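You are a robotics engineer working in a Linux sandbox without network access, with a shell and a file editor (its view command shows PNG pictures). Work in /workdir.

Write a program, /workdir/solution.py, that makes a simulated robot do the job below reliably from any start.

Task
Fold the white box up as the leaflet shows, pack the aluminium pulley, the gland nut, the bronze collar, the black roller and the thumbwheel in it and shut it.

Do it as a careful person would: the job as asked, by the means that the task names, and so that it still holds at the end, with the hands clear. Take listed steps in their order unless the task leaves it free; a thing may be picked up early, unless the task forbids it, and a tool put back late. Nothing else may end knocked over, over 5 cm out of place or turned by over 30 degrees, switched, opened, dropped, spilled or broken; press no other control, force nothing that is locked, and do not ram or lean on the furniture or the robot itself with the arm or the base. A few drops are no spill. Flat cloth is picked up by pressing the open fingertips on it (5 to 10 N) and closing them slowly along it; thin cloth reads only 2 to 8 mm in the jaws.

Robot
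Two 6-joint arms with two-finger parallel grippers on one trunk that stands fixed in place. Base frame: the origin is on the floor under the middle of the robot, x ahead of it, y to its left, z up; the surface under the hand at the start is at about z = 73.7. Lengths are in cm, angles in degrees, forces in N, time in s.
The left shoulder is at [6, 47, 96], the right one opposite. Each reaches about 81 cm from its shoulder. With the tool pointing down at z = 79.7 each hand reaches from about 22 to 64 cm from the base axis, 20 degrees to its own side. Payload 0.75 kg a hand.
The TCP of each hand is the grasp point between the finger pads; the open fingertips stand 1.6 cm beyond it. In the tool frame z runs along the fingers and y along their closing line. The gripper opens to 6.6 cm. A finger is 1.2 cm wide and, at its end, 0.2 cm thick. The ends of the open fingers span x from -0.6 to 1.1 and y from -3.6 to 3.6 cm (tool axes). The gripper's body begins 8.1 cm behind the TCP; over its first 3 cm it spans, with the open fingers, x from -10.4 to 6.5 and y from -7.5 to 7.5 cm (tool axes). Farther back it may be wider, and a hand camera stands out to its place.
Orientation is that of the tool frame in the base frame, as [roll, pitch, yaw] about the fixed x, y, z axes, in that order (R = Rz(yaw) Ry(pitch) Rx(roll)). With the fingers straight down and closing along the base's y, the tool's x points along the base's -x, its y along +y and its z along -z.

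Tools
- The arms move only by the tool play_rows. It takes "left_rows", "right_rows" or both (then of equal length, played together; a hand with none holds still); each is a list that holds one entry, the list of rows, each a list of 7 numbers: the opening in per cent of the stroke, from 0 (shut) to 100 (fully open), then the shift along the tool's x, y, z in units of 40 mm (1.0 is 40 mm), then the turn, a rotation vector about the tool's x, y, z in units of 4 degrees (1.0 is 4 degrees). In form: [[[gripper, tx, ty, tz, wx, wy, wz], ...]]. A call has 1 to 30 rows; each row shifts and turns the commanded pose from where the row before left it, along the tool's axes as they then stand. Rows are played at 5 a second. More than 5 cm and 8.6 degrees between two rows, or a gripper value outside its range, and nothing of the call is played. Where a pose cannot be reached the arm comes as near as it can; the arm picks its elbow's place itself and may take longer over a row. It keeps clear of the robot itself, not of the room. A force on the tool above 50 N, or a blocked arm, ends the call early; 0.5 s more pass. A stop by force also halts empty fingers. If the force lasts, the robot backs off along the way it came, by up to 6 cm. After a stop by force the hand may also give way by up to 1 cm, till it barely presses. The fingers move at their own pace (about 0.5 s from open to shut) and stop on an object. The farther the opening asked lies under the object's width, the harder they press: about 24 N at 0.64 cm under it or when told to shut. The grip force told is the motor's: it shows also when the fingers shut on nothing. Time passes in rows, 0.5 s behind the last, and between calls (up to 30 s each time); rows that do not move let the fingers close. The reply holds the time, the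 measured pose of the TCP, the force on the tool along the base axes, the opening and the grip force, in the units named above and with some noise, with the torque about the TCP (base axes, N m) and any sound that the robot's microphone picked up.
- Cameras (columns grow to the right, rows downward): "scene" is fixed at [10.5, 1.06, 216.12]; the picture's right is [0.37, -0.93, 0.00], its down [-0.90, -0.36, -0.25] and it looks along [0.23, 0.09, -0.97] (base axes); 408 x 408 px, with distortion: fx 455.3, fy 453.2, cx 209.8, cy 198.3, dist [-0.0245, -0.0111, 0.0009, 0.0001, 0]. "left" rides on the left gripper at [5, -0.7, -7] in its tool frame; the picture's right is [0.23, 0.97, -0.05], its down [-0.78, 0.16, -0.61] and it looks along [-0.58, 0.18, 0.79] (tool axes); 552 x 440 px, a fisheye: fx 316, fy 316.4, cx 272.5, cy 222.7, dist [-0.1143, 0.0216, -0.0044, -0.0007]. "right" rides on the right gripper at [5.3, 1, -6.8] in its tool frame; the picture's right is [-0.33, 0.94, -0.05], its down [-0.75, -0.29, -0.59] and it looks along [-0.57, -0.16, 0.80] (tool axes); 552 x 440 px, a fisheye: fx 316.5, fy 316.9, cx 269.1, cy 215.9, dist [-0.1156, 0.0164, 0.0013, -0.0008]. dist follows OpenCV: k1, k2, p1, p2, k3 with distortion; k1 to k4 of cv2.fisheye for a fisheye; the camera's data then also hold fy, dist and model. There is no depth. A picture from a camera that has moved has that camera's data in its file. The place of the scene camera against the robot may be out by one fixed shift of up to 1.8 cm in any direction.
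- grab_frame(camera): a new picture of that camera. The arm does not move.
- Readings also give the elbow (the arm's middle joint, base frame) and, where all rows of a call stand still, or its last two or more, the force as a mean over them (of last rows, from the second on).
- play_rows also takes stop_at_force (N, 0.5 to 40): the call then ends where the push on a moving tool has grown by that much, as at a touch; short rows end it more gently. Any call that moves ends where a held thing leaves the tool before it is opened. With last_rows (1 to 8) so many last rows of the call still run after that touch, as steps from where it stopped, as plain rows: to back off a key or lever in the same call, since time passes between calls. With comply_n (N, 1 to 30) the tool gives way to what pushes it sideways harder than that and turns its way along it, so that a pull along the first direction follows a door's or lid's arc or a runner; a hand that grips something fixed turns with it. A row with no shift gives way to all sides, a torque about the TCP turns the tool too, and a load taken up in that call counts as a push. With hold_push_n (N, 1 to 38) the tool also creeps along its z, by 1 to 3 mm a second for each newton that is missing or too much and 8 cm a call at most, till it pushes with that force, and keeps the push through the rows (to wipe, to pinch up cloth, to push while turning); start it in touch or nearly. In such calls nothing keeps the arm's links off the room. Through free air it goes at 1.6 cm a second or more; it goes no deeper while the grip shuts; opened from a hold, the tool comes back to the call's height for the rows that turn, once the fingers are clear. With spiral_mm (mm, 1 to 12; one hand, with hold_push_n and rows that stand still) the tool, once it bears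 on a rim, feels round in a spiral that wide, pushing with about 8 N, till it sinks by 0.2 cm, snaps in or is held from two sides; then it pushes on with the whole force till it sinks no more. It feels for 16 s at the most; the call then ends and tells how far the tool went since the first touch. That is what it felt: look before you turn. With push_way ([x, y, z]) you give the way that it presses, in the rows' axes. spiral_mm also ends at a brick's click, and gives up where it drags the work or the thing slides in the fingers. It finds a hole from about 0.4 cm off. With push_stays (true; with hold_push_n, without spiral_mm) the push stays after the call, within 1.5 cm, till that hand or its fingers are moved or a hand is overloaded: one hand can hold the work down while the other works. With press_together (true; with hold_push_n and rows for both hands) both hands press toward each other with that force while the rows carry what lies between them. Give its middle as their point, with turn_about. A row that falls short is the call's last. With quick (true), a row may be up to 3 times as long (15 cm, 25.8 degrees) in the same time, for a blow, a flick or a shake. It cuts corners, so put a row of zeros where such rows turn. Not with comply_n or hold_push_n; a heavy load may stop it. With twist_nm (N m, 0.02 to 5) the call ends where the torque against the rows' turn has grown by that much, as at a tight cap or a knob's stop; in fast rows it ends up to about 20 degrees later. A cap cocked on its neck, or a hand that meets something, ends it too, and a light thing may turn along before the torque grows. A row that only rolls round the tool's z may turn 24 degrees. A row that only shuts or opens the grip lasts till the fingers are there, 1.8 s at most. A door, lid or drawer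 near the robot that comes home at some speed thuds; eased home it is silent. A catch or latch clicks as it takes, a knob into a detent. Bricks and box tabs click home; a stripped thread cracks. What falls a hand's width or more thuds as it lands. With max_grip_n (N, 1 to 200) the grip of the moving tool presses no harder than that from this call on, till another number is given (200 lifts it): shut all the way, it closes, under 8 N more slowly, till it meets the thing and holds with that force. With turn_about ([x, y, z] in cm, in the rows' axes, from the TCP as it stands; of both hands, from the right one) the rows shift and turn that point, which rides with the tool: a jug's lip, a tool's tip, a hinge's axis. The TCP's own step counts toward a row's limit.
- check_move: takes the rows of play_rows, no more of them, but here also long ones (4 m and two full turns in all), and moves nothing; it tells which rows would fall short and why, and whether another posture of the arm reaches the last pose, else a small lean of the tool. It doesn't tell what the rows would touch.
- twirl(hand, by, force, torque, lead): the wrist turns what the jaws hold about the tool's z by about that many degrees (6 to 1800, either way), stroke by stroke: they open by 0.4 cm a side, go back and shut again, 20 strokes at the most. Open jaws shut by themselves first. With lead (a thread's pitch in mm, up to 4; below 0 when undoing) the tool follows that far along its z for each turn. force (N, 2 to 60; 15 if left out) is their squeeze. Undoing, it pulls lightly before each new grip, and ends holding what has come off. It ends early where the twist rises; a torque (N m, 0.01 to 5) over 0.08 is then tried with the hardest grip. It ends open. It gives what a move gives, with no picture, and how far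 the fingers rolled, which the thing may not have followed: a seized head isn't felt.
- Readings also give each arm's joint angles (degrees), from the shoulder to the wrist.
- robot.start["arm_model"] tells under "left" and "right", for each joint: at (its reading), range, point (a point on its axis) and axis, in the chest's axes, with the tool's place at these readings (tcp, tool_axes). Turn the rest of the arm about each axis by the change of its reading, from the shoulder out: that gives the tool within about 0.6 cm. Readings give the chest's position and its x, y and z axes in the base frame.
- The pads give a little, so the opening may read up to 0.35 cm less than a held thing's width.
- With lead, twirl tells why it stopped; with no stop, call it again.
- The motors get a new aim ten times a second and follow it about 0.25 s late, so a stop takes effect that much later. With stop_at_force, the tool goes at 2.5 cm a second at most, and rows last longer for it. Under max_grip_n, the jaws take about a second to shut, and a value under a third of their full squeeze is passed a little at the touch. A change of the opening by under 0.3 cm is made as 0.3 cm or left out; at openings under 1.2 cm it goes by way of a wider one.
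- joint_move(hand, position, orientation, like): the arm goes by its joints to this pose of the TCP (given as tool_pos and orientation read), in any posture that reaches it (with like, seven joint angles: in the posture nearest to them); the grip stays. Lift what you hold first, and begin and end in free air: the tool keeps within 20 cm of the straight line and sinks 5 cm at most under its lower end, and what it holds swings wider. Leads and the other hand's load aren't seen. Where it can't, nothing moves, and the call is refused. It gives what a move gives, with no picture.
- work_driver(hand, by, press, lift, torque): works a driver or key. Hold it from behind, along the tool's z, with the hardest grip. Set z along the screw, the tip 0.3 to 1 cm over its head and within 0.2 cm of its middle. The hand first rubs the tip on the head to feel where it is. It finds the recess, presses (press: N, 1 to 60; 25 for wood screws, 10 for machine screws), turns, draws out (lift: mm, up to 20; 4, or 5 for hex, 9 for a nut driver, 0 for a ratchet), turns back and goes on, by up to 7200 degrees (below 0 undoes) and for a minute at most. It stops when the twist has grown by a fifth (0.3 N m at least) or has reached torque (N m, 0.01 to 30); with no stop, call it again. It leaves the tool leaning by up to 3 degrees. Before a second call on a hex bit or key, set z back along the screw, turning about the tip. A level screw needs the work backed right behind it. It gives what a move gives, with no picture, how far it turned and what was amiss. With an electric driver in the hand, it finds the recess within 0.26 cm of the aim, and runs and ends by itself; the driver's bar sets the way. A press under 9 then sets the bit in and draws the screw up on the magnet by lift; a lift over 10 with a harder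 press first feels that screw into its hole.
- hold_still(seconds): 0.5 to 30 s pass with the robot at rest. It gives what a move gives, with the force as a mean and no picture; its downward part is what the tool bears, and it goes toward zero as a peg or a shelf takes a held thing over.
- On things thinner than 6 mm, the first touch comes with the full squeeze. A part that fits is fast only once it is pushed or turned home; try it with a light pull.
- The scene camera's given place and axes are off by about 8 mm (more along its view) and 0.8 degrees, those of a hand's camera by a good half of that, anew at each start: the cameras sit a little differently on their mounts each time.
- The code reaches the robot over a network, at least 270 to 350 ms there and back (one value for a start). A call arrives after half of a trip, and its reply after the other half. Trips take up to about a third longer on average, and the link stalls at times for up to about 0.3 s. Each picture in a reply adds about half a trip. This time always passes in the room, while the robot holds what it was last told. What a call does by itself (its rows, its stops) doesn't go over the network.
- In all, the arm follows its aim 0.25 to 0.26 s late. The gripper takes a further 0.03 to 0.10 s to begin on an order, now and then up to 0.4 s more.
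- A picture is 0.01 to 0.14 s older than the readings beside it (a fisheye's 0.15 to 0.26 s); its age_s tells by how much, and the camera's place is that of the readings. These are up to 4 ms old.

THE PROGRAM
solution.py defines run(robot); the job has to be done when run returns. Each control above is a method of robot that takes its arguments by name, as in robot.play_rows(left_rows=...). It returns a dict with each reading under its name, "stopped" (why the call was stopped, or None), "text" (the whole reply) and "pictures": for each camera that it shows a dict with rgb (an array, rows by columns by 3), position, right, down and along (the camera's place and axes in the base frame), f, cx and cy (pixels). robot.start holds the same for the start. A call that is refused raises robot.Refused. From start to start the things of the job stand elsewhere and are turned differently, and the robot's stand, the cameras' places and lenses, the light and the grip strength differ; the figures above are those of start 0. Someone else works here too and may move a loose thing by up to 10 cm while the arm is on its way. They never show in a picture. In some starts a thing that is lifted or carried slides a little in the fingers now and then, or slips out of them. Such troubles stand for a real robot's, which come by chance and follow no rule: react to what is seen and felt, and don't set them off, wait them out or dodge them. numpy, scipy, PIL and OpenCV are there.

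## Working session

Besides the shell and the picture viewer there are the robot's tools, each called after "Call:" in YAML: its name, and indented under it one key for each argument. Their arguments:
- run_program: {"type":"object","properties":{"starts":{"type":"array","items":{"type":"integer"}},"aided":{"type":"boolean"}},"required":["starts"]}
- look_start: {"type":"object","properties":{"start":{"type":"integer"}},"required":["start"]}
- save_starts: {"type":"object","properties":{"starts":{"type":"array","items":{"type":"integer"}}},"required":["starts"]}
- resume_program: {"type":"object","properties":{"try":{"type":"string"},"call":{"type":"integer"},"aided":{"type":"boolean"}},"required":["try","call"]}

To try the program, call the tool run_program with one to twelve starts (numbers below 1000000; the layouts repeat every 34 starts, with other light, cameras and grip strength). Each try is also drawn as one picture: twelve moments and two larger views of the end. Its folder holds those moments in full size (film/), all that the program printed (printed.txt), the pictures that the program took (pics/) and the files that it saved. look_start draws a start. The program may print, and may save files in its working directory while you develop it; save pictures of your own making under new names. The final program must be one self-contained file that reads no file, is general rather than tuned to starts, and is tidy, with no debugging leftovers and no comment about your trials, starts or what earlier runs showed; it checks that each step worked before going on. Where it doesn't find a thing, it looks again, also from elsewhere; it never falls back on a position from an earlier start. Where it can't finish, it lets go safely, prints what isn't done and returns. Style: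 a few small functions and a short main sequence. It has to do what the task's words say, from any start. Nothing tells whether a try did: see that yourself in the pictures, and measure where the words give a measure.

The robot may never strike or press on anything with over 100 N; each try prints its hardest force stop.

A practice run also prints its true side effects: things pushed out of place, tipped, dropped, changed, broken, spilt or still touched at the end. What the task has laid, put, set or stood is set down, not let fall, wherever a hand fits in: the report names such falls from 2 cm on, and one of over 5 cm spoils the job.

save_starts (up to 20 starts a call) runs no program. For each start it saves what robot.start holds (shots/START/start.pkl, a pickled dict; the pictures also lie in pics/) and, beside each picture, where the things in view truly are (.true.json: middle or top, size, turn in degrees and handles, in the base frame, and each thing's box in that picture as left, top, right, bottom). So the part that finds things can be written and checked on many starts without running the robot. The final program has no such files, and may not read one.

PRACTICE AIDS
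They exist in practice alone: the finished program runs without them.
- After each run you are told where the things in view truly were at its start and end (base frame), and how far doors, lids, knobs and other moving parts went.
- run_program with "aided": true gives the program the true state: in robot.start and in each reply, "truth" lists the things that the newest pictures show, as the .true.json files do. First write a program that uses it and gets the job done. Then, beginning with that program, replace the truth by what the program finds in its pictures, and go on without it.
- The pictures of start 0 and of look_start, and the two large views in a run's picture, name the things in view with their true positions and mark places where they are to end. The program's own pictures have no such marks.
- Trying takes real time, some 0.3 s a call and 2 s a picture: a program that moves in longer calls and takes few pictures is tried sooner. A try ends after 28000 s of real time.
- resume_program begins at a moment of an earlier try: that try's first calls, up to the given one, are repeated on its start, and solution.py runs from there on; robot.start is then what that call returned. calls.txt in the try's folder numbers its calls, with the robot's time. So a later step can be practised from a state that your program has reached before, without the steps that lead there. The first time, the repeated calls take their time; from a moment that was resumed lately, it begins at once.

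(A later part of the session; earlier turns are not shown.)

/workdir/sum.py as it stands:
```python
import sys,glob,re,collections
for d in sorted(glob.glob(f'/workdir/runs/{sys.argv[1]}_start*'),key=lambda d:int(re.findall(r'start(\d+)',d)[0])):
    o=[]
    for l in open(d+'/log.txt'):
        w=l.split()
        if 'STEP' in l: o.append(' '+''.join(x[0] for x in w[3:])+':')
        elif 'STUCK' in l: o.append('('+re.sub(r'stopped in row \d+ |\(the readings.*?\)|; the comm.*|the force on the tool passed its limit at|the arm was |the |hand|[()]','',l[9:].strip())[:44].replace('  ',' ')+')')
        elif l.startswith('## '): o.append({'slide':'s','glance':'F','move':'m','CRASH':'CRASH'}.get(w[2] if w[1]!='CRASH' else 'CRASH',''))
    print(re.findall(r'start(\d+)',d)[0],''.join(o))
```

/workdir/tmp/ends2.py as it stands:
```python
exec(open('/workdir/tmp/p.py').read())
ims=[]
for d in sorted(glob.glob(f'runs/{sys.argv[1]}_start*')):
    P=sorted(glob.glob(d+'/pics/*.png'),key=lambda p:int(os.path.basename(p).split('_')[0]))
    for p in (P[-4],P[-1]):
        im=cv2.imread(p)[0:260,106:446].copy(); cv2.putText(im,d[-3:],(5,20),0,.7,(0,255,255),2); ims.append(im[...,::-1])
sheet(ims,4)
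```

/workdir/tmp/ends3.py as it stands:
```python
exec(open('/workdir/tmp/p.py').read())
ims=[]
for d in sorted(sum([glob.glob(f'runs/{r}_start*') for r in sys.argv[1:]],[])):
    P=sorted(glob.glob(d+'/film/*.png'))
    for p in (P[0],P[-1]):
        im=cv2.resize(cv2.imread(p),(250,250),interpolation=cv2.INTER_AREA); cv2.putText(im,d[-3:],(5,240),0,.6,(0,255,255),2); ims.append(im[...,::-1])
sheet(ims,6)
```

Call:
run_program:
  starts: [208,209,210,211,212,213,214,215,216,217,218,219]

```text
start 208: the program ran to its end; ended at 1307 s after 631 calls; force stops 0; side effects: none; picture: runs/117_start208/film.png
truly, at the start (base frame, cm): white box middle [46.2, -4.8, 73.2], turned 2.0 degrees; aluminium pulley middle [39.5, -33.7, 73.9], turned -105.0 degrees; white box inside top [46.2, -4.6, 73.3], turned 2.0 degrees; gland nut middle [44.6, 39.0, 73.9], turned 44.0 degrees; bronze collar middle [55.7, -25.5, 74.0], turned -89.0 degrees; black roller middle [27.8, 40.8, 73.9], turned 75.0 degrees; thumbwheel middle [66.2, -30.1, 73.9], turned 169.0 degrees; white box left lid wing middle [33.7, 16.0, 73.2], turned to 0.0 degrees (shut 90.0, open 0.0); white box left front ear middle [33.9, -16.0, 73.2], turned to -0.0 degrees (shut 90.0, open 0.0); white box left back ear middle [33.1, 5.4, 73.2], turned to 0.0 degrees (shut 90.0, open 0.0); white box left side middle [33.5, -5.3, 73.2], turned to 0.0 degrees (shut 90.0, open 0.0); white box lid middle [45.4, 16.1, 73.2], turned to 0.0 degrees (shut 90.0, open 0.0); white box front wall middle [46.6, -15.5, 73.2], turned to -0.0 degrees (shut 90.0, open 0.0); white box back wall middle [45.8, 5.9, 73.2], turned to -0.0 degrees (shut 90.0, open 0.0); white box wall top middle [46.7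, -18.4, 73.2], turned to -0.0 degrees (shut 90.0, open 0.0); white box inner wall middle [46.8, -21.2, 73.2], turned to -0.0 degrees (shut 90.0, open 0.0)
truly, at the end (base frame, cm): white box inside top [34.2, 2.3, 73.3], turned -6.0 degrees; white box left back ear middle [27.7, 10.7, 75.7], turned to 89.5 degrees (shut 90.0, open 0.0)
truly, parts that move: white box left lid wing turns from 90 (shut) to 0 (open) degrees: 0 at the start, 0 to 152.2 on the way, 89.3 at the end; white box left front ear turns from 90 (shut) to 0 (open) degrees: -0 at the start, -77.6 to 160.6 on the way, 89.6 at the end; white box left back ear turns from 90 (shut) to 0 (open) degrees: 0 at the start, -77.6 to 163.4 on the way, 89.5 at the end; white box left side turns from 90 (shut) to 0 (open) degrees: 0 at the start, 0 to 160.8 on the way, 90.1 at the end; white box lid turns from 90 (shut) to 0 (open) degrees: 0 at the start, 0 to 94.8 on the way, 94.8 at the end; white box front wall turns from 90 (shut) to 0 (open) degrees: -0 at the start, -2.8 to 90.5 on the way, 89.4 at the end; white box back wall turns from 90 (shut) to 0 (open) degrees: -0 at the start, -1.5 to 90.5 on the way, 87.7 at the end; white box wall top turns from 90 (shut) to 0 (open) degrees: -0 at the start, -0.2 to 97.5 on the way, 88.7 at the end

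start 209: the program ran to its end; ended at 1321 s after 634 calls; force stops 0; side effects: none; picture: runs/117_start209/film.png
truly, at the start (base frame, cm): white box middle [44.8, 9.7, 73.8], turned 41.0 degrees; aluminium pulley middle [44.2, -32.3, 74.6], turned -116.0 degrees; white box inside top [44.7, 9.8, 74.0], turned 41.0 degrees; gland nut middle [61.1, 39.1, 74.6], turned 17.0 degrees; bronze collar middle [34.8, -21.5, 74.7], turned -132.0 degrees; black roller middle [53.9, 30.7, 74.6], turned -44.0 degrees; thumbwheel middle [62.3, -18.6, 74.5], turned 67.0 degrees; white box left front ear middle [42.4, -6.7, 73.8], turned to -0.0 degrees (shut 90.0, open 0.0); white box back wall middle [37.7, 17.8, 73.8], turned to -0.0 degrees (shut 90.0, open 0.0); white box left side middle [35.3, 1.3, 73.8], turned to 0.0 degrees (shut 90.0, open 0.0); white box lid middle [31.0, 25.4, 73.8], turned to -0.0 degrees (shut 90.0, open 0.0); white box right back ear middle [47.3, 26.1, 73.8], turned to 0.0 degrees (shut 90.0, open 0.0); white box left back ear middle [28.2, 9.3, 73.8], turned to 0.0 degrees (shut 90.0, open 0.0); white box right lid wing middle [39.6, 33.4, 73.8], turned to 0.0 degrees (shut 90.0, open 0.0); white box left lid wing middle [22.0, 18.0, 73.8], turned to 0.0 degrees (shut 90.0, open 0.0); white box right side middle [54.4, 18.1, 73.8], turned to 0.0 degrees (shut 90.0, open 0.0)
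truly, at the end (base frame, cm): white box middle [37.9, 2.4, 73.8], turned -6.0 degrees; white box inside top [37.9, 2.5, 74.0], turned -6.0 degrees
truly, parts that move: white box left front ear turns from 90 (shut) to 0 (open) degrees: -0 at the start, -70.6 to 159.9 on the way, 89.6 at the end; white box back wall turns from 90 (shut) to 0 (open) degrees: -0 at the start, -1.3 to 90.5 on the way, 87.7 at the end; white box left side turns from 90 (shut) to 0 (open) degrees: 0 at the start, 0 to 158.8 on the way, 90.1 at the end; white box lid turns from 90 (shut) to 0 (open) degrees: -0 at the start, -0.1 to 94.8 on the way, 94.8 at the end; white box right back ear turns from 90 (shut) to 0 (open) degrees: 0 at the start, -76.9 to 161.9 on the way, 89.5 at the end; white box left back ear turns from 90 (shut) to 0 (open) degrees: 0 at the start, -70.6 to 159.8 on the way, 89.5 at the end; white box right lid wing turns from 90 (shut) to 0 (open) degrees: 0 at the start, 0 to 153.1 on the way, 89.8 at the end; white box left lid wing turns from 90 (shut) to 0 (open) degrees: 0 at the start, 0 to 153.3 on the way, 89.9 at the end

start 210: the program ran to its end; ended at 1366 s after 661 calls; force stops 0; side effects: none; picture: runs/117_start210/film.png
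truly, at the start (base frame, cm): white box middle [45.9, -7.3, 75.0], turned -13.0 degrees; aluminium pulley middle [49.5, 29.7, 75.8], turned -162.0 degrees; white box inside top [45.9, -7.1, 75.2], turned -13.0 degrees; gland nut middle [67.1, 29.7, 75.8], turned -14.0 degrees; bronze collar middle [51.9, -31.8, 75.9], turned 11.0 degrees; black roller middle [43.7, -30.3, 75.8], turned -121.0 degrees; thumbwheel middle [35.3, -26.8, 75.7], turned 153.0 degrees; white box left front ear middle [31.1, -15.1, 75.0], turned to -0.0 degrees (shut 90.0, open 0.0); white box left back ear middle [35.8, 5.9, 75.0], turned to 0.0 degrees (shut 90.0, open 0.0); white box left lid wing middle [39.1, 16.0, 75.0], turned to 0.0 degrees (shut 90.0, open 0.0); white box left side middle [33.4, -4.6, 75.0], turned to 0.0 degrees (shut 90.0, open 0.0); white box wall top middle [42.9, -20.6, 75.0], turned to -0.0 degrees (shut 90.0, open 0.0); white box front wall middle [43.5, -17.8, 75.0], turned to -0.0 degrees (shut 90.0, open 0.0); white box inner wall middle [42.3, -23.4, 75.0], turned to -0.0 degrees (shut 90.0, open 0.0); white box back wall middle [48.2, 3.2, 75.0], turned to -0.0 degrees (shut 90.0, open 0.0); white box lid middle [50.4, 13.1, 75.0], turned to 0.0 degrees (shut 90.0, open 0.0)
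truly, at the end (base frame, cm): white box inside top [40.7, 0.7, 75.2], turned -4.0 degrees
truly, parts that move: white box left front ear turns from 90 (shut) to 0 (open) degrees: -0 at the start, -78.9 to 156.6 on the way, 89.6 at the end; white box left back ear turns from 90 (shut) to 0 (open) degrees: 0 at the start, -78.8 to 162.8 on the way, 89.5 at the end; white box left lid wing turns from 90 (shut) to 0 (open) degrees: 0 at the start, 0 to 155 on the way, 90.5 at the end; white box left side turns from 90 (shut) to 0 (open) degrees: 0 at the start, 0 to 161.1 on the way, 90 at the end; white box wall top turns from 90 (shut) to 0 (open) degrees: -0 at the start, -0.2 to 97.4 on the way, 93.9 at the end; white box front wall turns from 90 (shut) to 0 (open) degrees: -0 at the start, -3.7 to 90.9 on the way, 89.5 at the end; white box inner wall turns from 90 (shut) to 0 (open) degrees: -0 at the start, -0 to 110.5 on the way, 85.3 at the end; white box back wall turns from 90 (shut) to 0 (open) degrees: -0 at the start, -1.7 to 90.5 on the way, 87.7 at the end

start 211: the program ran to its end; ended at 1359 s after 657 calls; force stops 0; side effects: none; picture: runs/117_start211/film.png
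truly, at the start (base frame, cm): white box middle [46.7, -8.4, 75.0], turned 19.0 degrees; aluminium pulley middle [40.4, -39.7, 75.8], turned 108.0 degrees; white box inside top [46.6, -8.2, 75.2], turned 19.0 degrees; gland nut middle [63.0, -30.2, 75.8], turned -42.0 degrees; bronze collar middle [52.4, 31.1, 75.9], turned -17.0 degrees; black roller middle [40.5, -30.4, 75.8], turned -128.0 degrees; thumbwheel middle [49.7, 36.7, 75.7], turned 90.0 degrees; white box lid middle [39.7, 11.4, 75.0], turned to 0.0 degrees (shut 90.0, open 0.0); white box left lid wing middle [28.6, 7.8, 75.0], turned to 0.0 degrees (shut 90.0, open 0.0); white box left front ear middle [38.2, -22.7, 75.0], turned to -0.0 degrees (shut 90.0, open 0.0); white box back wall middle [43.1, 1.7, 75.0], turned to -0.0 degrees (shut 90.0, open 0.0); white box left back ear middle [31.1, -2.5, 75.0], turned to 0.0 degrees (shut 90.0, open 0.0); white box lid flap middle [36.5, 20.6, 75.0], turned to 0.0 degrees (shut 90.0, open 0.0); white box inner wall middle [52.1, -23.9, 75.0], turned to -0.0 degrees (shut 90.0, open 0.0); white box wall top middle [51.2, -21.2, 75.0], turned to -0.0 degrees (shut 90.0, open 0.0); white box front wall middle [50.2, -18.5, 75.0], turned to -0.0 degrees (shut 90.0, open 0.0)
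truly, at the end (base frame, cm): white box middle [38.4, 1.7, 75.0], turned -4.0 degrees; white box inside top [38.4, 1.9, 75.2], turned -4.0 degrees; white box back wall middle [39.0, 9.9, 77.6], turned to 87.7 degrees (shut 90.0, open 0.0)
truly, parts that move: white box lid turns from 90 (shut) to 0 (open) degrees: 0 at the start, -0.1 to 94.8 on the way, 94.8 at the end; white box left lid wing turns from 90 (shut) to 0 (open) degrees: 0 at the start, 0 to 153.4 on the way, 90 at the end; white box left front ear turns from 90 (shut) to 0 (open) degrees: -0 at the start, -75.8 to 159.6 on the way, 89.6 at the end; white box back wall turns from 90 (shut) to 0 (open) degrees: -0 at the start, -1.9 to 90.5 on the way, 87.7 at the end; white box left back ear turns from 90 (shut) to 0 (open) degrees: 0 at the start, -75.7 to 159.7 on the way, 89.5 at the end; white box lid flap turns from 90 (shut) to 0 (open) degrees: 0 at the start, -33.5 to 125.4 on the way, 84.9 at the end; white box inner wall turns from 90 (shut) to 0 (open) degrees: -0 at the start, -0 to 111.1 on the way, 88.4 at the end; white box wall top turns from 90 (shut) to 0 (open) degrees: -0 at the start, -0.3 to 98 on the way, 90.8 at the end

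start 212: the program ran to its end; ended at 1246 s after 601 calls; force stops 0; side effects: none; picture: runs/117_start212/film.png
truly, at the start (base frame, cm): white box middle [42.7, 7.3, 74.7], turned -13.0 degrees; aluminium pulley middle [47.4, 45.8, 75.5], turned -64.0 degrees; white box inside top [42.8, 7.5, 74.9], turned -13.0 degrees; gland nut middle [45.3, -24.3, 75.5], turned -122.0 degrees; bronze collar middle [59.8, 39.2, 75.6], turned -95.0 degrees; black roller middle [30.6, -29.8, 75.5], turned 140.0 degrees; thumbwheel middle [35.3, -17.7, 75.4], turned -39.0 degrees; white box inner wall middle [39.0, -8.7, 74.7], turned to -0.0 degrees (shut 90.0, open 0.0); white box wall top middle [39.7, -6.0, 74.7], turned to -0.0 degrees (shut 90.0, open 0.0); white box front wall middle [40.3, -3.2, 74.7], turned to -0.0 degrees (shut 90.0, open 0.0); white box left front ear middle [27.9, -0.3, 74.7], turned to -0.0 degrees (shut 90.0, open 0.0); white box lid middle [47.4, 27.7, 74.7], turned to 0.0 degrees (shut 90.0, open 0.0); white box left lid wing middle [36.1, 30.6, 74.7], turned to 0.0 degrees (shut 90.0, open 0.0); white box lid flap middle [49.6, 37.2, 74.7], turned to 0.0 degrees (shut 90.0, open 0.0); white box back wall middle [45.1, 17.8, 74.7], turned to -0.0 degrees (shut 90.0, open 0.0); white box left back ear middle [32.7, 20.5, 74.7], turned to 0.0 degrees (shut 90.0, open 0.0)
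truly, at the end (base frame, cm): white box middle [34.1, 2.0, 74.7], turned -3.0 degrees; white box inside top [34.1, 2.1, 74.9], turned -3.0 degrees; white box left back ear middle [27.3, 10.2, 77.3], turned to 89.5 degrees (shut 90.0, open 0.0); white box back wall middle [34.6, 10.2, 77.3], turned to 87.7 degrees (shut 90.0, open 0.0)
truly, parts that move: white box inner wall turns from 90 (shut) to 0 (open) degrees: -0 at the start, -0 to 110.6 on the way, 86.2 at the end; white box wall top turns from 90 (shut) to 0 (open) degrees: -0 at the start, -0.3 to 98.8 on the way, 93 at the end; white box front wall turns from 90 (shut) to 0 (open) degrees: -0 at the start, -2.2 to 91.1 on the way, 89.5 at the end; white box left front ear turns from 90 (shut) to 0 (open) degrees: -0 at the start, -75.2 to 158.8 on the way, 89.6 at the end; white box lid turns from 90 (shut) to 0 (open) degrees: 0 at the start, -0.1 to 94.8 on the way, 94.8 at the end; white box left lid wing turns from 90 (shut) to 0 (open) degrees: 0 at the start, 0 to 154.3 on the way, 90.4 at the end; white box lid flap turns from 90 (shut) to 0 (open) degrees: 0 at the start, -31.7 to 126.4 on the way, 84.9 at the end; white box back wall turns from 90 (shut) to 0 (open) degrees: -0 at the start, -1.5 to 90.5 on the way, 87.7 at the end

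start 213: the program ran to its end; ended at 1338 s after 660 calls; force stops 0; side effects: none; picture: runs/117_start213/film.png
truly, at the start (base frame, cm): white box middle [40.4, -12.7, 73.2], turned 38.0 degrees; aluminium pulley middle [34.2, -41.2, 74.0], turned 29.0 degrees; white box inside top [40.3, -12.5, 73.4], turned 38.0 degrees; gland nut middle [26.8, -31.1, 74.0], turned 52.0 degrees; bronze collar middle [46.9, 26.7, 74.1], turned 14.0 degrees; black roller middle [55.9, -37.5, 74.0], turned -174.0 degrees; thumbwheel middle [58.3, 26.7, 73.9], turned -105.0 degrees; white box right back ear middle [43.7, 3.6, 73.2], turned to 0.0 degrees (shut 90.0, open 0.0); white box right lid wing middle [36.4, 11.2, 73.2], turned to 0.0 degrees (shut 90.0, open 0.0); white box back wall middle [33.7, -4.2, 73.2], turned to -0.0 degrees (shut 90.0, open 0.0); white box lid middle [27.4, 3.8, 73.2], turned to -0.0 degrees (shut 90.0, open 0.0); white box right side middle [50.4, -4.8, 73.2], turned to 0.0 degrees (shut 90.0, open 0.0); white box lid flap middle [21.4, 11.4, 73.2], turned to 0.0 degrees (shut 90.0, open 0.0); white box left front ear middle [37.1, -29.0, 73.2], turned to -0.0 degrees (shut 90.0, open 0.0); white box left lid wing middle [18.1, -3.2, 73.2], turned to 0.0 degrees (shut 90.0, open 0.0); white box right front ear middle [57.0, -13.2, 73.2], turned to -0.0 degrees (shut 90.0, open 0.0)
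truly, at the end (base frame, cm): white box middle [35.8, 2.4, 73.2], turned -6.0 degrees; white box inside top [35.8, 2.5, 73.4], turned -6.0 degrees
truly, parts that move: white box right back ear turns from 90 (shut) to 0 (open) degrees: 0 at the start, -78 to 162 on the way, 89.5 at the end; white box right lid wing turns from 90 (shut) to 0 (open) degrees: 0 at the start, 0 to 154 on the way, 90.1 at the end; white box back wall turns from 90 (shut) to 0 (open) degrees: -0 at the start, -1.2 to 90.5 on the way, 87.7 at the end; white box lid turns from 90 (shut) to 0 (open) degrees: -0 at the start, -0 to 94.8 on the way, 94.8 at the end; white box right side turns from 90 (shut) to 0 (open) degrees: 0 at the start, 0 to 161 on the way, 89.7 at the end; white box lid flap turns from 90 (shut) to 0 (open) degrees: 0 at the start, -29.2 to 124.4 on the way, 84.9 at the end; white box left front ear turns from 90 (shut) to 0 (open) degrees: -0 at the start, -78.2 to 160.7 on the way, 89.6 at the end; white box left lid wing turns from 90 (shut) to 0 (open) degrees: 0 at the start, 0 to 152.5 on the way, 89.4 at the end

start 214: the program ran to its end; ended at 1552 s after 752 calls; force stops 0; side effects: none; picture: runs/117_start214/film.png
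truly, at the start (base frame, cm): white box middle [43.3, 2.2, 73.2], turned 0.0 degrees; aluminium pulley middle [31.8, 33.6, 74.0], turned -11.0 degrees; white box inside top [43.3, 2.4, 73.4], turned 0.0 degrees; gland nut middle [35.7, -20.8, 74.0], turned 179.0 degrees; bronze collar middle [32.6, 43.3, 74.1], turned -45.0 degrees; black roller middle [51.7, -25.6, 74.0], turned 5.0 degrees; thumbwheel middle [51.8, -33.1, 73.9], turned -58.0 degrees; white box left lid wing middle [31.8, 23.5, 73.2], turned to 0.0 degrees (shut 90.0, open 0.0); white box lid middle [43.4, 23.1, 73.2], turned to 0.0 degrees (shut 90.0, open 0.0); white box inner wall middle [43.2, -14.2, 73.2], turned to -0.0 degrees (shut 90.0, open 0.0); white box left back ear middle [30.7, 13.0, 73.2], turned to 0.0 degrees (shut 90.0, open 0.0); white box back wall middle [43.4, 12.9, 73.2], turned to -0.0 degrees (shut 90.0, open 0.0); white box wall top middle [43.2, -11.4, 73.2], turned to -0.0 degrees (shut 90.0, open 0.0); white box left front ear middle [30.5, -8.5, 73.2], turned to -0.0 degrees (shut 90.0, open 0.0); white box front wall middle [43.2, -8.5, 73.2], turned to -0.0 degrees (shut 90.0, open 0.0); white box lid flap middle [43.5, 32.9, 73.2], turned to 0.0 degrees (shut 90.0, open 0.0)
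truly, at the end (base frame, cm): white box middle [37.0, 1.8, 73.2], turned -1.0 degrees; white box inside top [37.0, 2.0, 73.4], turned -1.0 degrees
truly, parts that move: white box left lid wing turns from 90 (shut) to 0 (open) degrees: 0 at the start, 0 to 154.5 on the way, 90.3 at the end; white box lid turns from 90 (shut) to 0 (open) degrees: 0 at the start, -0.2 to 93.9 on the way, 93.9 at the end; white box inner wall turns from 90 (shut) to 0 (open) degrees: -0 at the start, -0.3 to 109.9 on the way, 89.7 at the end; white box left back ear turns from 90 (shut) to 0 (open) degrees: 0 at the start, -73.4 to 161 on the way, 89.5 at the end; white box back wall turns from 90 (shut) to 0 (open) degrees: -0 at the start, -3.8 to 90.5 on the way, 88.6 at the end; white box wall top turns from 90 (shut) to 0 (open) degrees: -0 at the start, -0.5 to 97.5 on the way, 89.5 at the end; white box left front ear turns from 90 (shut) to 0 (open) degrees: -0 at the start, -73.4 to 160.9 on the way, 89.6 at the end; white box front wall turns from 90 (shut) to 0 (open) degrees: -0 at the start, -1.2 to 90.7 on the way, 89.4 at the end

start 215: the program ran to its end; ended at 1578 s after 734 calls; force stops 0; side effects: none; picture: runs/117_start215/film.png
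truly, at the start (base frame, cm): white box middle [44.0, 2.5, 73.7], turned 0.0 degrees; aluminium pulley middle [47.5, 42.4, 74.5], turned 138.0 degrees; white box inside top [44.0, 2.7, 73.9], turned 0.0 degrees; gland nut middle [54.0, 37.8, 74.5], turned -105.0 degrees; bronze collar middle [40.6, -35.8, 74.6], turned -86.0 degrees; black roller middle [67.3, -23.8, 74.5], turned -90.0 degrees; thumbwheel middle [28.8, -24.9, 74.4], turned 105.0 degrees; white box left front ear middle [31.3, -8.3, 73.7], turned to -0.0 degrees (shut 90.0, open 0.0); white box wall top middle [44.1, -11.1, 73.7], turned to -0.0 degrees (shut 90.0, open 0.0); white box front wall middle [44.0, -8.2, 73.7], turned to -0.0 degrees (shut 90.0, open 0.0); white box inner wall middle [44.1, -13.9, 73.7], turned to -0.0 degrees (shut 90.0, open 0.0); white box left back ear middle [31.2, 13.1, 73.7], turned to 0.0 degrees (shut 90.0, open 0.0); white box left side middle [31.2, 2.4, 73.7], turned to 0.0 degrees (shut 90.0, open 0.0); white box back wall middle [43.9, 13.3, 73.7], turned to -0.0 degrees (shut 90.0, open 0.0); white box left lid wing middle [32.2, 23.7, 73.7], turned to 0.0 degrees (shut 90.0, open 0.0); white box lid middle [43.8, 23.5, 73.7], turned to 0.0 degrees (shut 90.0, open 0.0)
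truly, at the end (base frame, cm): white box middle [32.6, 1.6, 73.7], turned -3.0 degrees; white box inside top [32.7, 1.8, 73.9], turned -3.0 degrees
truly, parts that move: white box left front ear turns from 90 (shut) to 0 (open) degrees: -0 at the start, -76.1 to 161.2 on the way, 89.6 at the end; white box wall top turns from 90 (shut) to 0 (open) degrees: -0 at the start, -0.3 to 98 on the way, 90.5 at the end; white box front wall turns from 90 (shut) to 0 (open) degrees: -0 at the start, -2.1 to 90.9 on the way, 89.4 at the end; white box inner wall turns from 90 (shut) to 0 (open) degrees: -0 at the start, -0.1 to 110.2 on the way, 88.7 at the end; white box left back ear turns from 90 (shut) to 0 (open) degrees: 0 at the start, -76.1 to 159.9 on the way, 89.5 at the end; white box left side turns from 90 (shut) to 0 (open) degrees: 0 at the start, 0 to 160.6 on the way, 90.3 at the end; white box back wall turns from 90 (shut) to 0 (open) degrees: -0 at the start, -1.3 to 90.5 on the way, 87.7 at the end; white box left lid wing turns from 90 (shut) to 0 (open) degrees: 0 at the start, 0 to 153.9 on the way, 88.9 at the end

start 216: the program ran to its end; ended at 1259 s after 601 calls; force stops 0; side effects: none; picture: runs/117_start216/film.png
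truly, at the start (base frame, cm): white box middle [43.9, 9.1, 73.3], turned 173.0 degrees; aluminium pulley middle [36.0, -40.5, 74.1], turned -73.0 degrees; white box inside top [43.9, 9.0, 73.5], turned 173.0 degrees; gland nut middle [42.1, -44.0, 74.1], turned -56.0 degrees; bronze collar middle [36.8, 37.7, 74.2], turned -108.0 degrees; black roller middle [28.2, -32.1, 74.1], turned -7.0 degrees; thumbwheel middle [58.3, 34.6, 74.0], turned -93.0 degrees; white box right side middle [31.3, 10.7, 73.3], turned to 0.0 degrees (shut 90.0, open 0.0); white box right front ear middle [32.7, 21.4, 73.3], turned to -0.0 degrees (shut 90.0, open 0.0); white box right back ear middle [30.0, 0.1, 73.3], turned to 0.0 degrees (shut 90.0, open 0.0); white box front wall middle [45.3, 19.8, 73.3], turned to -0.0 degrees (shut 90.0, open 0.0); white box back wall middle [42.6, -1.5, 73.3], turned to -0.0 degrees (shut 90.0, open 0.0); white box wall top middle [45.6, 22.7, 73.3], turned to -0.0 degrees (shut 90.0, open 0.0); white box right lid wing middle [29.7, -10.5, 73.3], turned to 0.0 degrees (shut 90.0, open 0.0); white box inner wall middle [46.0, 25.5, 73.3], turned to -0.0 degrees (shut 90.0, open 0.0); white box lid middle [41.3, -11.6, 73.3], turned to 0.0 degrees (shut 90.0, open 0.0)
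truly, at the end (base frame, cm): white box inside top [36.5, -2.4, 73.5], turned 179.0 degrees
truly, parts that move: white box right side turns from 90 (shut) to 0 (open) degrees: 0 at the start, 0 to 160.8 on the way, 89.6 at the end; white box right front ear turns from 90 (shut) to 0 (open) degrees: -0 at the start, -77.1 to 160.8 on the way, 89.6 at the end; white box right back ear turns from 90 (shut) to 0 (open) degrees: 0 at the start, -77.1 to 162 on the way, 89.6 at the end; white box front wall turns from 90 (shut) to 0 (open) degrees: -0 at the start, -3.1 to 90.5 on the way, 89.4 at the end; white box back wall turns from 90 (shut) to 0 (open) degrees: -0 at the start, -3.1 to 90.5 on the way, 89.3 at the end; white box wall top turns from 90 (shut) to 0 (open) degrees: -0 at the start, -0.2 to 97.7 on the way, 86.9 at the end; white box right lid wing turns from 90 (shut) to 0 (open) degrees: 0 at the start, 0 to 153.6 on the way, 90.3 at the end; white box inner wall turns from 90 (shut) to 0 (open) degrees: -0 at the start, -0 to 110.1 on the way, 92.3 at the end

start 217: the program ran to its end; ended at 1367 s after 661 calls; force stops 0; side effects: none; picture: runs/117_start217/film.png
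truly, at the start (base frame, cm): white box middle [44.9, -10.0, 73.6], turned 39.0 degrees; aluminium pulley middle [37.9, -31.2, 74.4], turned -178.0 degrees; white box inside top [44.8, -9.9, 73.8], turned 39.0 degrees; gland nut middle [52.5, 29.3, 74.4], turned 178.0 degrees; bronze collar middle [45.9, 37.3, 74.5], turned 93.0 degrees; black roller middle [72.0, -25.5, 74.4], turned -6.0 degrees; thumbwheel middle [66.5, -38.7, 74.3], turned -38.0 degrees; white box left side middle [34.9, -18.0, 73.6], turned to 0.0 degrees (shut 90.0, open 0.0); white box lid middle [31.8, 6.3, 73.6], turned to 0.0 degrees (shut 90.0, open 0.0); white box left front ear middle [41.7, -26.4, 73.6], turned to -0.0 degrees (shut 90.0, open 0.0); white box right lid wing middle [40.8, 13.8, 73.6], turned to 0.0 degrees (shut 90.0, open 0.0); white box lid flap middle [25.8, 13.9, 73.6], turned to 0.0 degrees (shut 90.0, open 0.0); white box back wall middle [38.2, -1.7, 73.6], turned to -0.0 degrees (shut 90.0, open 0.0); white box right back ear middle [48.2, 6.2, 73.6], turned to 0.0 degrees (shut 90.0, open 0.0); white box left back ear middle [28.3, -9.6, 73.6], turned to 0.0 degrees (shut 90.0, open 0.0); white box left lid wing middle [22.5, -0.7, 73.6], turned to 0.0 degrees (shut 90.0, open 0.0)
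truly, at the end (base frame, cm): white box inside top [39.6, 1.3, 73.8], turned 7.0 degrees
truly, parts that move: white box left side turns from 90 (shut) to 0 (open) degrees: 0 at the start, 0 to 161.8 on the way, 90.1 at the end; white box lid turns from 90 (shut) to 0 (open) degrees: 0 at the start, 0 to 94.8 on the way, 94.8 at the end; white box left front ear turns from 90 (shut) to 0 (open) degrees: -0 at the start, -78.9 to 160.9 on the way, 89.6 at the end; white box right lid wing turns from 90 (shut) to 0 (open) degrees: 0 at the start, 0 to 153.6 on the way, 89.9 at the end; white box lid flap turns from 90 (shut) to 0 (open) degrees: 0 at the start, -29.8 to 125 on the way, 84.9 at the end; white box back wall turns from 90 (shut) to 0 (open) degrees: -0 at the start, -2.9 to 90.5 on the way, 87.7 at the end; white box right back ear turns from 90 (shut) to 0 (open) degrees: 0 at the start, -77.3 to 157.8 on the way, 89.5 at the end; white box left back ear turns from 90 (shut) to 0 (open) degrees: 0 at the start, -78.9 to 158.9 on the way, 89.5 at the end

start 218: the program ran to its end; ended at 1322 s after 639 calls; force stops 0; side effects: none; picture: runs/117_start218/film.png
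truly, at the start (base frame, cm): white box middle [44.0, -3.3, 75.0], turned 174.0 degrees; aluminium pulley middle [37.4, -40.9, 75.8], turned 174.0 degrees; white box inside top [44.0, -3.5, 75.2], turned 174.0 degrees; gland nut middle [63.5, -31.6, 75.8], turned 44.0 degrees; bronze collar middle [46.2, 26.6, 75.9], turned -147.0 degrees; black roller middle [55.4, 40.5, 75.8], turned -87.0 degrees; thumbwheel middle [72.4, -41.1, 75.7], turned -74.0 degrees; white box right front ear middle [32.5, 8.7, 75.0], turned to -0.0 degrees (shut 90.0, open 0.0); white box wall top middle [45.5, 10.2, 75.0], turned to -0.0 degrees (shut 90.0, open 0.0); white box front wall middle [45.2, 7.3, 75.0], turned to -0.0 degrees (shut 90.0, open 0.0); white box inner wall middle [45.8, 13.0, 75.0], turned to -0.0 degrees (shut 90.0, open 0.0); white box right side middle [31.4, -2.0, 75.0], turned to -0.0 degrees (shut 90.0, open 0.0); white box right back ear middle [30.3, -12.6, 75.0], turned to 0.0 degrees (shut 90.0, open 0.0); white box left front ear middle [57.8, 6.0, 75.0], turned to -0.0 degrees (shut 90.0, open 0.0); white box back wall middle [42.9, -14.0, 75.0], turned to -0.0 degrees (shut 90.0, open 0.0); white box left side middle [56.7, -4.7, 75.0], turned to 0.0 degrees (shut 90.0, open 0.0)
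truly, at the end (base frame, cm): white box inside top [41.6, -1.9, 75.2], turned 175.0 degrees
truly, parts that move: white box right front ear turns from 90 (shut) to 0 (open) degrees: -0 at the start, -78.9 to 159.8 on the way, 89.6 at the end; white box wall top turns from 90 (shut) to 0 (open) degrees: -0 at the start, -0.3 to 97.4 on the way, 89.5 at the end; white box front wall turns from 90 (shut) to 0 (open) degrees: -0 at the start, -2.3 to 90.7 on the way, 89.4 at the end; white box inner wall turns from 90 (shut) to 0 (open) degrees: -0 at the start, -0 to 109.8 on the way, 89.7 at the end; white box right side turns from 90 (shut) to 0 (open) degrees: -0 at the start, -0.1 to 161.5 on the way, 89.5 at the end; white box right back ear turns from 90 (shut) to 0 (open) degrees: 0 at the start, -78.9 to 160 on the way, 89.6 at the end; white box left front ear turns from 90 (shut) to 0 (open) degrees: -0 at the start, -76.2 to 159.8 on the way, 89.6 at the end; white box back wall turns from 90 (shut) to 0 (open) degrees: -0 at the start, -1.7 to 90.5 on the way, 89.8 at the end

start 219: the program ran to its end; ended at 1227 s after 591 calls; force stops 0; side effects: none; picture: runs/117_start219/film.png
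truly, at the start (base frame, cm): white box middle [40.0, -10.8, 73.6], turned 0.0 degrees; aluminium pulley middle [48.7, -41.0, 74.4], turned -21.0 degrees; white box inside top [40.0, -10.7, 73.8], turned 0.0 degrees; gland nut middle [29.0, -46.1, 74.4], turned -105.0 degrees; bronze collar middle [50.5, 33.8, 74.5], turned 149.0 degrees; black roller middle [63.4, 38.6, 74.4], turned -47.0 degrees; thumbwheel middle [38.4, -36.8, 74.3], turned -54.0 degrees; white box inner wall middle [39.8, -27.3, 73.6], turned to -0.0 degrees (shut 90.0, open 0.0); white box wall top middle [39.9, -24.5, 73.6], turned to -0.0 degrees (shut 90.0, open 0.0); white box front wall middle [39.9, -21.6, 73.6], turned to -0.0 degrees (shut 90.0, open 0.0); white box right front ear middle [52.6, -21.7, 73.6], turned to -0.0 degrees (shut 90.0, open 0.0); white box lid middle [40.1, 10.1, 73.6], turned to 0.0 degrees (shut 90.0, open 0.0); white box left lid wing middle [28.5, 10.5, 73.6], turned to 0.0 degrees (shut 90.0, open 0.0); white box back wall middle [40.1, -0.1, 73.6], turned to -0.0 degrees (shut 90.0, open 0.0); white box left back ear middle [27.4, -0.1, 73.6], turned to 0.0 degrees (shut 90.0, open 0.0); white box left front ear middle [27.2, -21.5, 73.6], turned to -0.0 degrees (shut 90.0, open 0.0)
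truly, at the end (base frame, cm): white box inside top [36.3, 0.8, 73.8], turned 2.0 degrees
truly, parts that move: white box inner wall turns from 90 (shut) to 0 (open) degrees: -0 at the start, -0 to 110 on the way, 89.6 at the end; white box wall top turns from 90 (shut) to 0 (open) degrees: -0 at the start, -0.2 to 97.7 on the way, 89.6 at the end; white box front wall turns from 90 (shut) to 0 (open) degrees: -0 at the start, -2.3 to 90.6 on the way, 89.4 at the end; white box right front ear turns from 90 (shut) to 0 (open) degrees: -0 at the start, -63.6 to 159.4 on the way, 89.6 at the end; white box lid turns from 90 (shut) to 0 (open) degrees: 0 at the start, 0 to 93.3 on the way, 93.3 at the end; white box left lid wing turns from 90 (shut) to 0 (open) degrees: 0 at the start, 0 to 154.4 on the way, 90.6 at the end; white box back wall turns from 90 (shut) to 0 (open) degrees: -0 at the start, -0.9 to 90.5 on the way, 89.1 at the end; white box left back ear turns from 90 (shut) to 0 (open) degrees: 0 at the start, -77.3 to 159.7 on the way, 89.6 at the end
```

```bash
cd /workdir; grep 'STUCK\|CRASH' runs/117_*/log.txt | cut -c1-200; python sum.py 117; cat runs/117_*/printed.txt | head; python tmp/ends3.py 117; cp tmp/v.png tmp/v3.png; python tmp/ends2.py 117
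```

```text
runs/117_start210/log.txt:   STUCK the thumbwheel does not show in the box
runs/117_start214/log.txt:   STUCK the far side has not come up
runs/117_start214/log.txt:   STUCK the box slips under the hand that holds it
runs/117_start214/log.txt:   STUCK the front wall has not come up
runs/117_start215/log.txt:   STUCK the far side has not come up
runs/117_start215/log.txt:   STUCK the box slips under the hand that holds it
208  fs:msF ns:sF nfe:F nbe:F fbe:sF ffe:sF fw:F bw:mmsF fw:F nw:F f:sFs P:m N:m C:m R:m T:m l:sF
209  fs:mssF ns:msF nfe:F nbe:F fbe:sF ffe:sF fw:F bw:sF fw:F nw:F f:sFs P:m N:m C:m R:m T:m l:sF
210  fs:mmmmsF ns:sF nfe:F nbe:F fbe:sF ffe:sF fw:F bw:sF fw:F nw:sF f:Fs P:m N:m C:m R:m T:m(thumbwheel does not show in box) l:sF
211  fs:mssF ns:sF nfe:F nbe:msF fbe:sF ffe:sF fw:F bw:msF fw:F nw:F f:sFs P:m N:m C:m R:m T:m l:sF
212  fs:mmmsF ns:sF nfe:F nbe:F fbe:sF ffe:sF fw:F bw:sF fw:F nw:F f:F P:m N:m C:m R:m T:m l:F
213  fs:msF ns:sF nfe:sF nbe:msF fbe:sF ffe:sF fw:F bw:sF fw:F nw:F f:sFs P:m N:m C:m R:m T:m l:sF
214  fs:mmssF(far side has not come up)F(box slips under that holds it)F ns:sF nfe:F nbe:F fbe:sF ffe:sF fw:F(front wall has not come up)F bw:sF fw:F nw:sF f:sFs P:m N:m C:m R:m T:m l:sF
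215  fs:msF(far side has not come up)F(box slips under that holds it)ssssF ns:msF nfe:F nbe:F fbe:sF ffe:sF fw:F bw:sF fw:F nw:F f:Fs P:m N:m C:m R:mm T:m l:F
216  fs:sF ns:msF nfe:F nbe:F fbe:sF ffe:sF fw:F bw:msF fw:F nw:F f:F P:m N:m C:m R:m T:m l:sF
217  fs:msF ns:sF nfe:sF nbe:msF fbe:sF ffe:sF fw:F bw:msF fw:F nw:F f:Fs P:m N:m C:m R:mm T:m l:sF
218  fs:sF ns:msF nfe:F nbe:F fbe:msF ffe:sF fw:F bw:sF fw:sF nw:F f:sFs P:m N:m C:m R:m T:mm l:sF
219  fs:F ns:sF nfe:F nbe:F fbe:sF ffe:sF fw:F bw:msF fw:F nw:F f:Fs P:m N:m C:m R:m T:m l:sF
```

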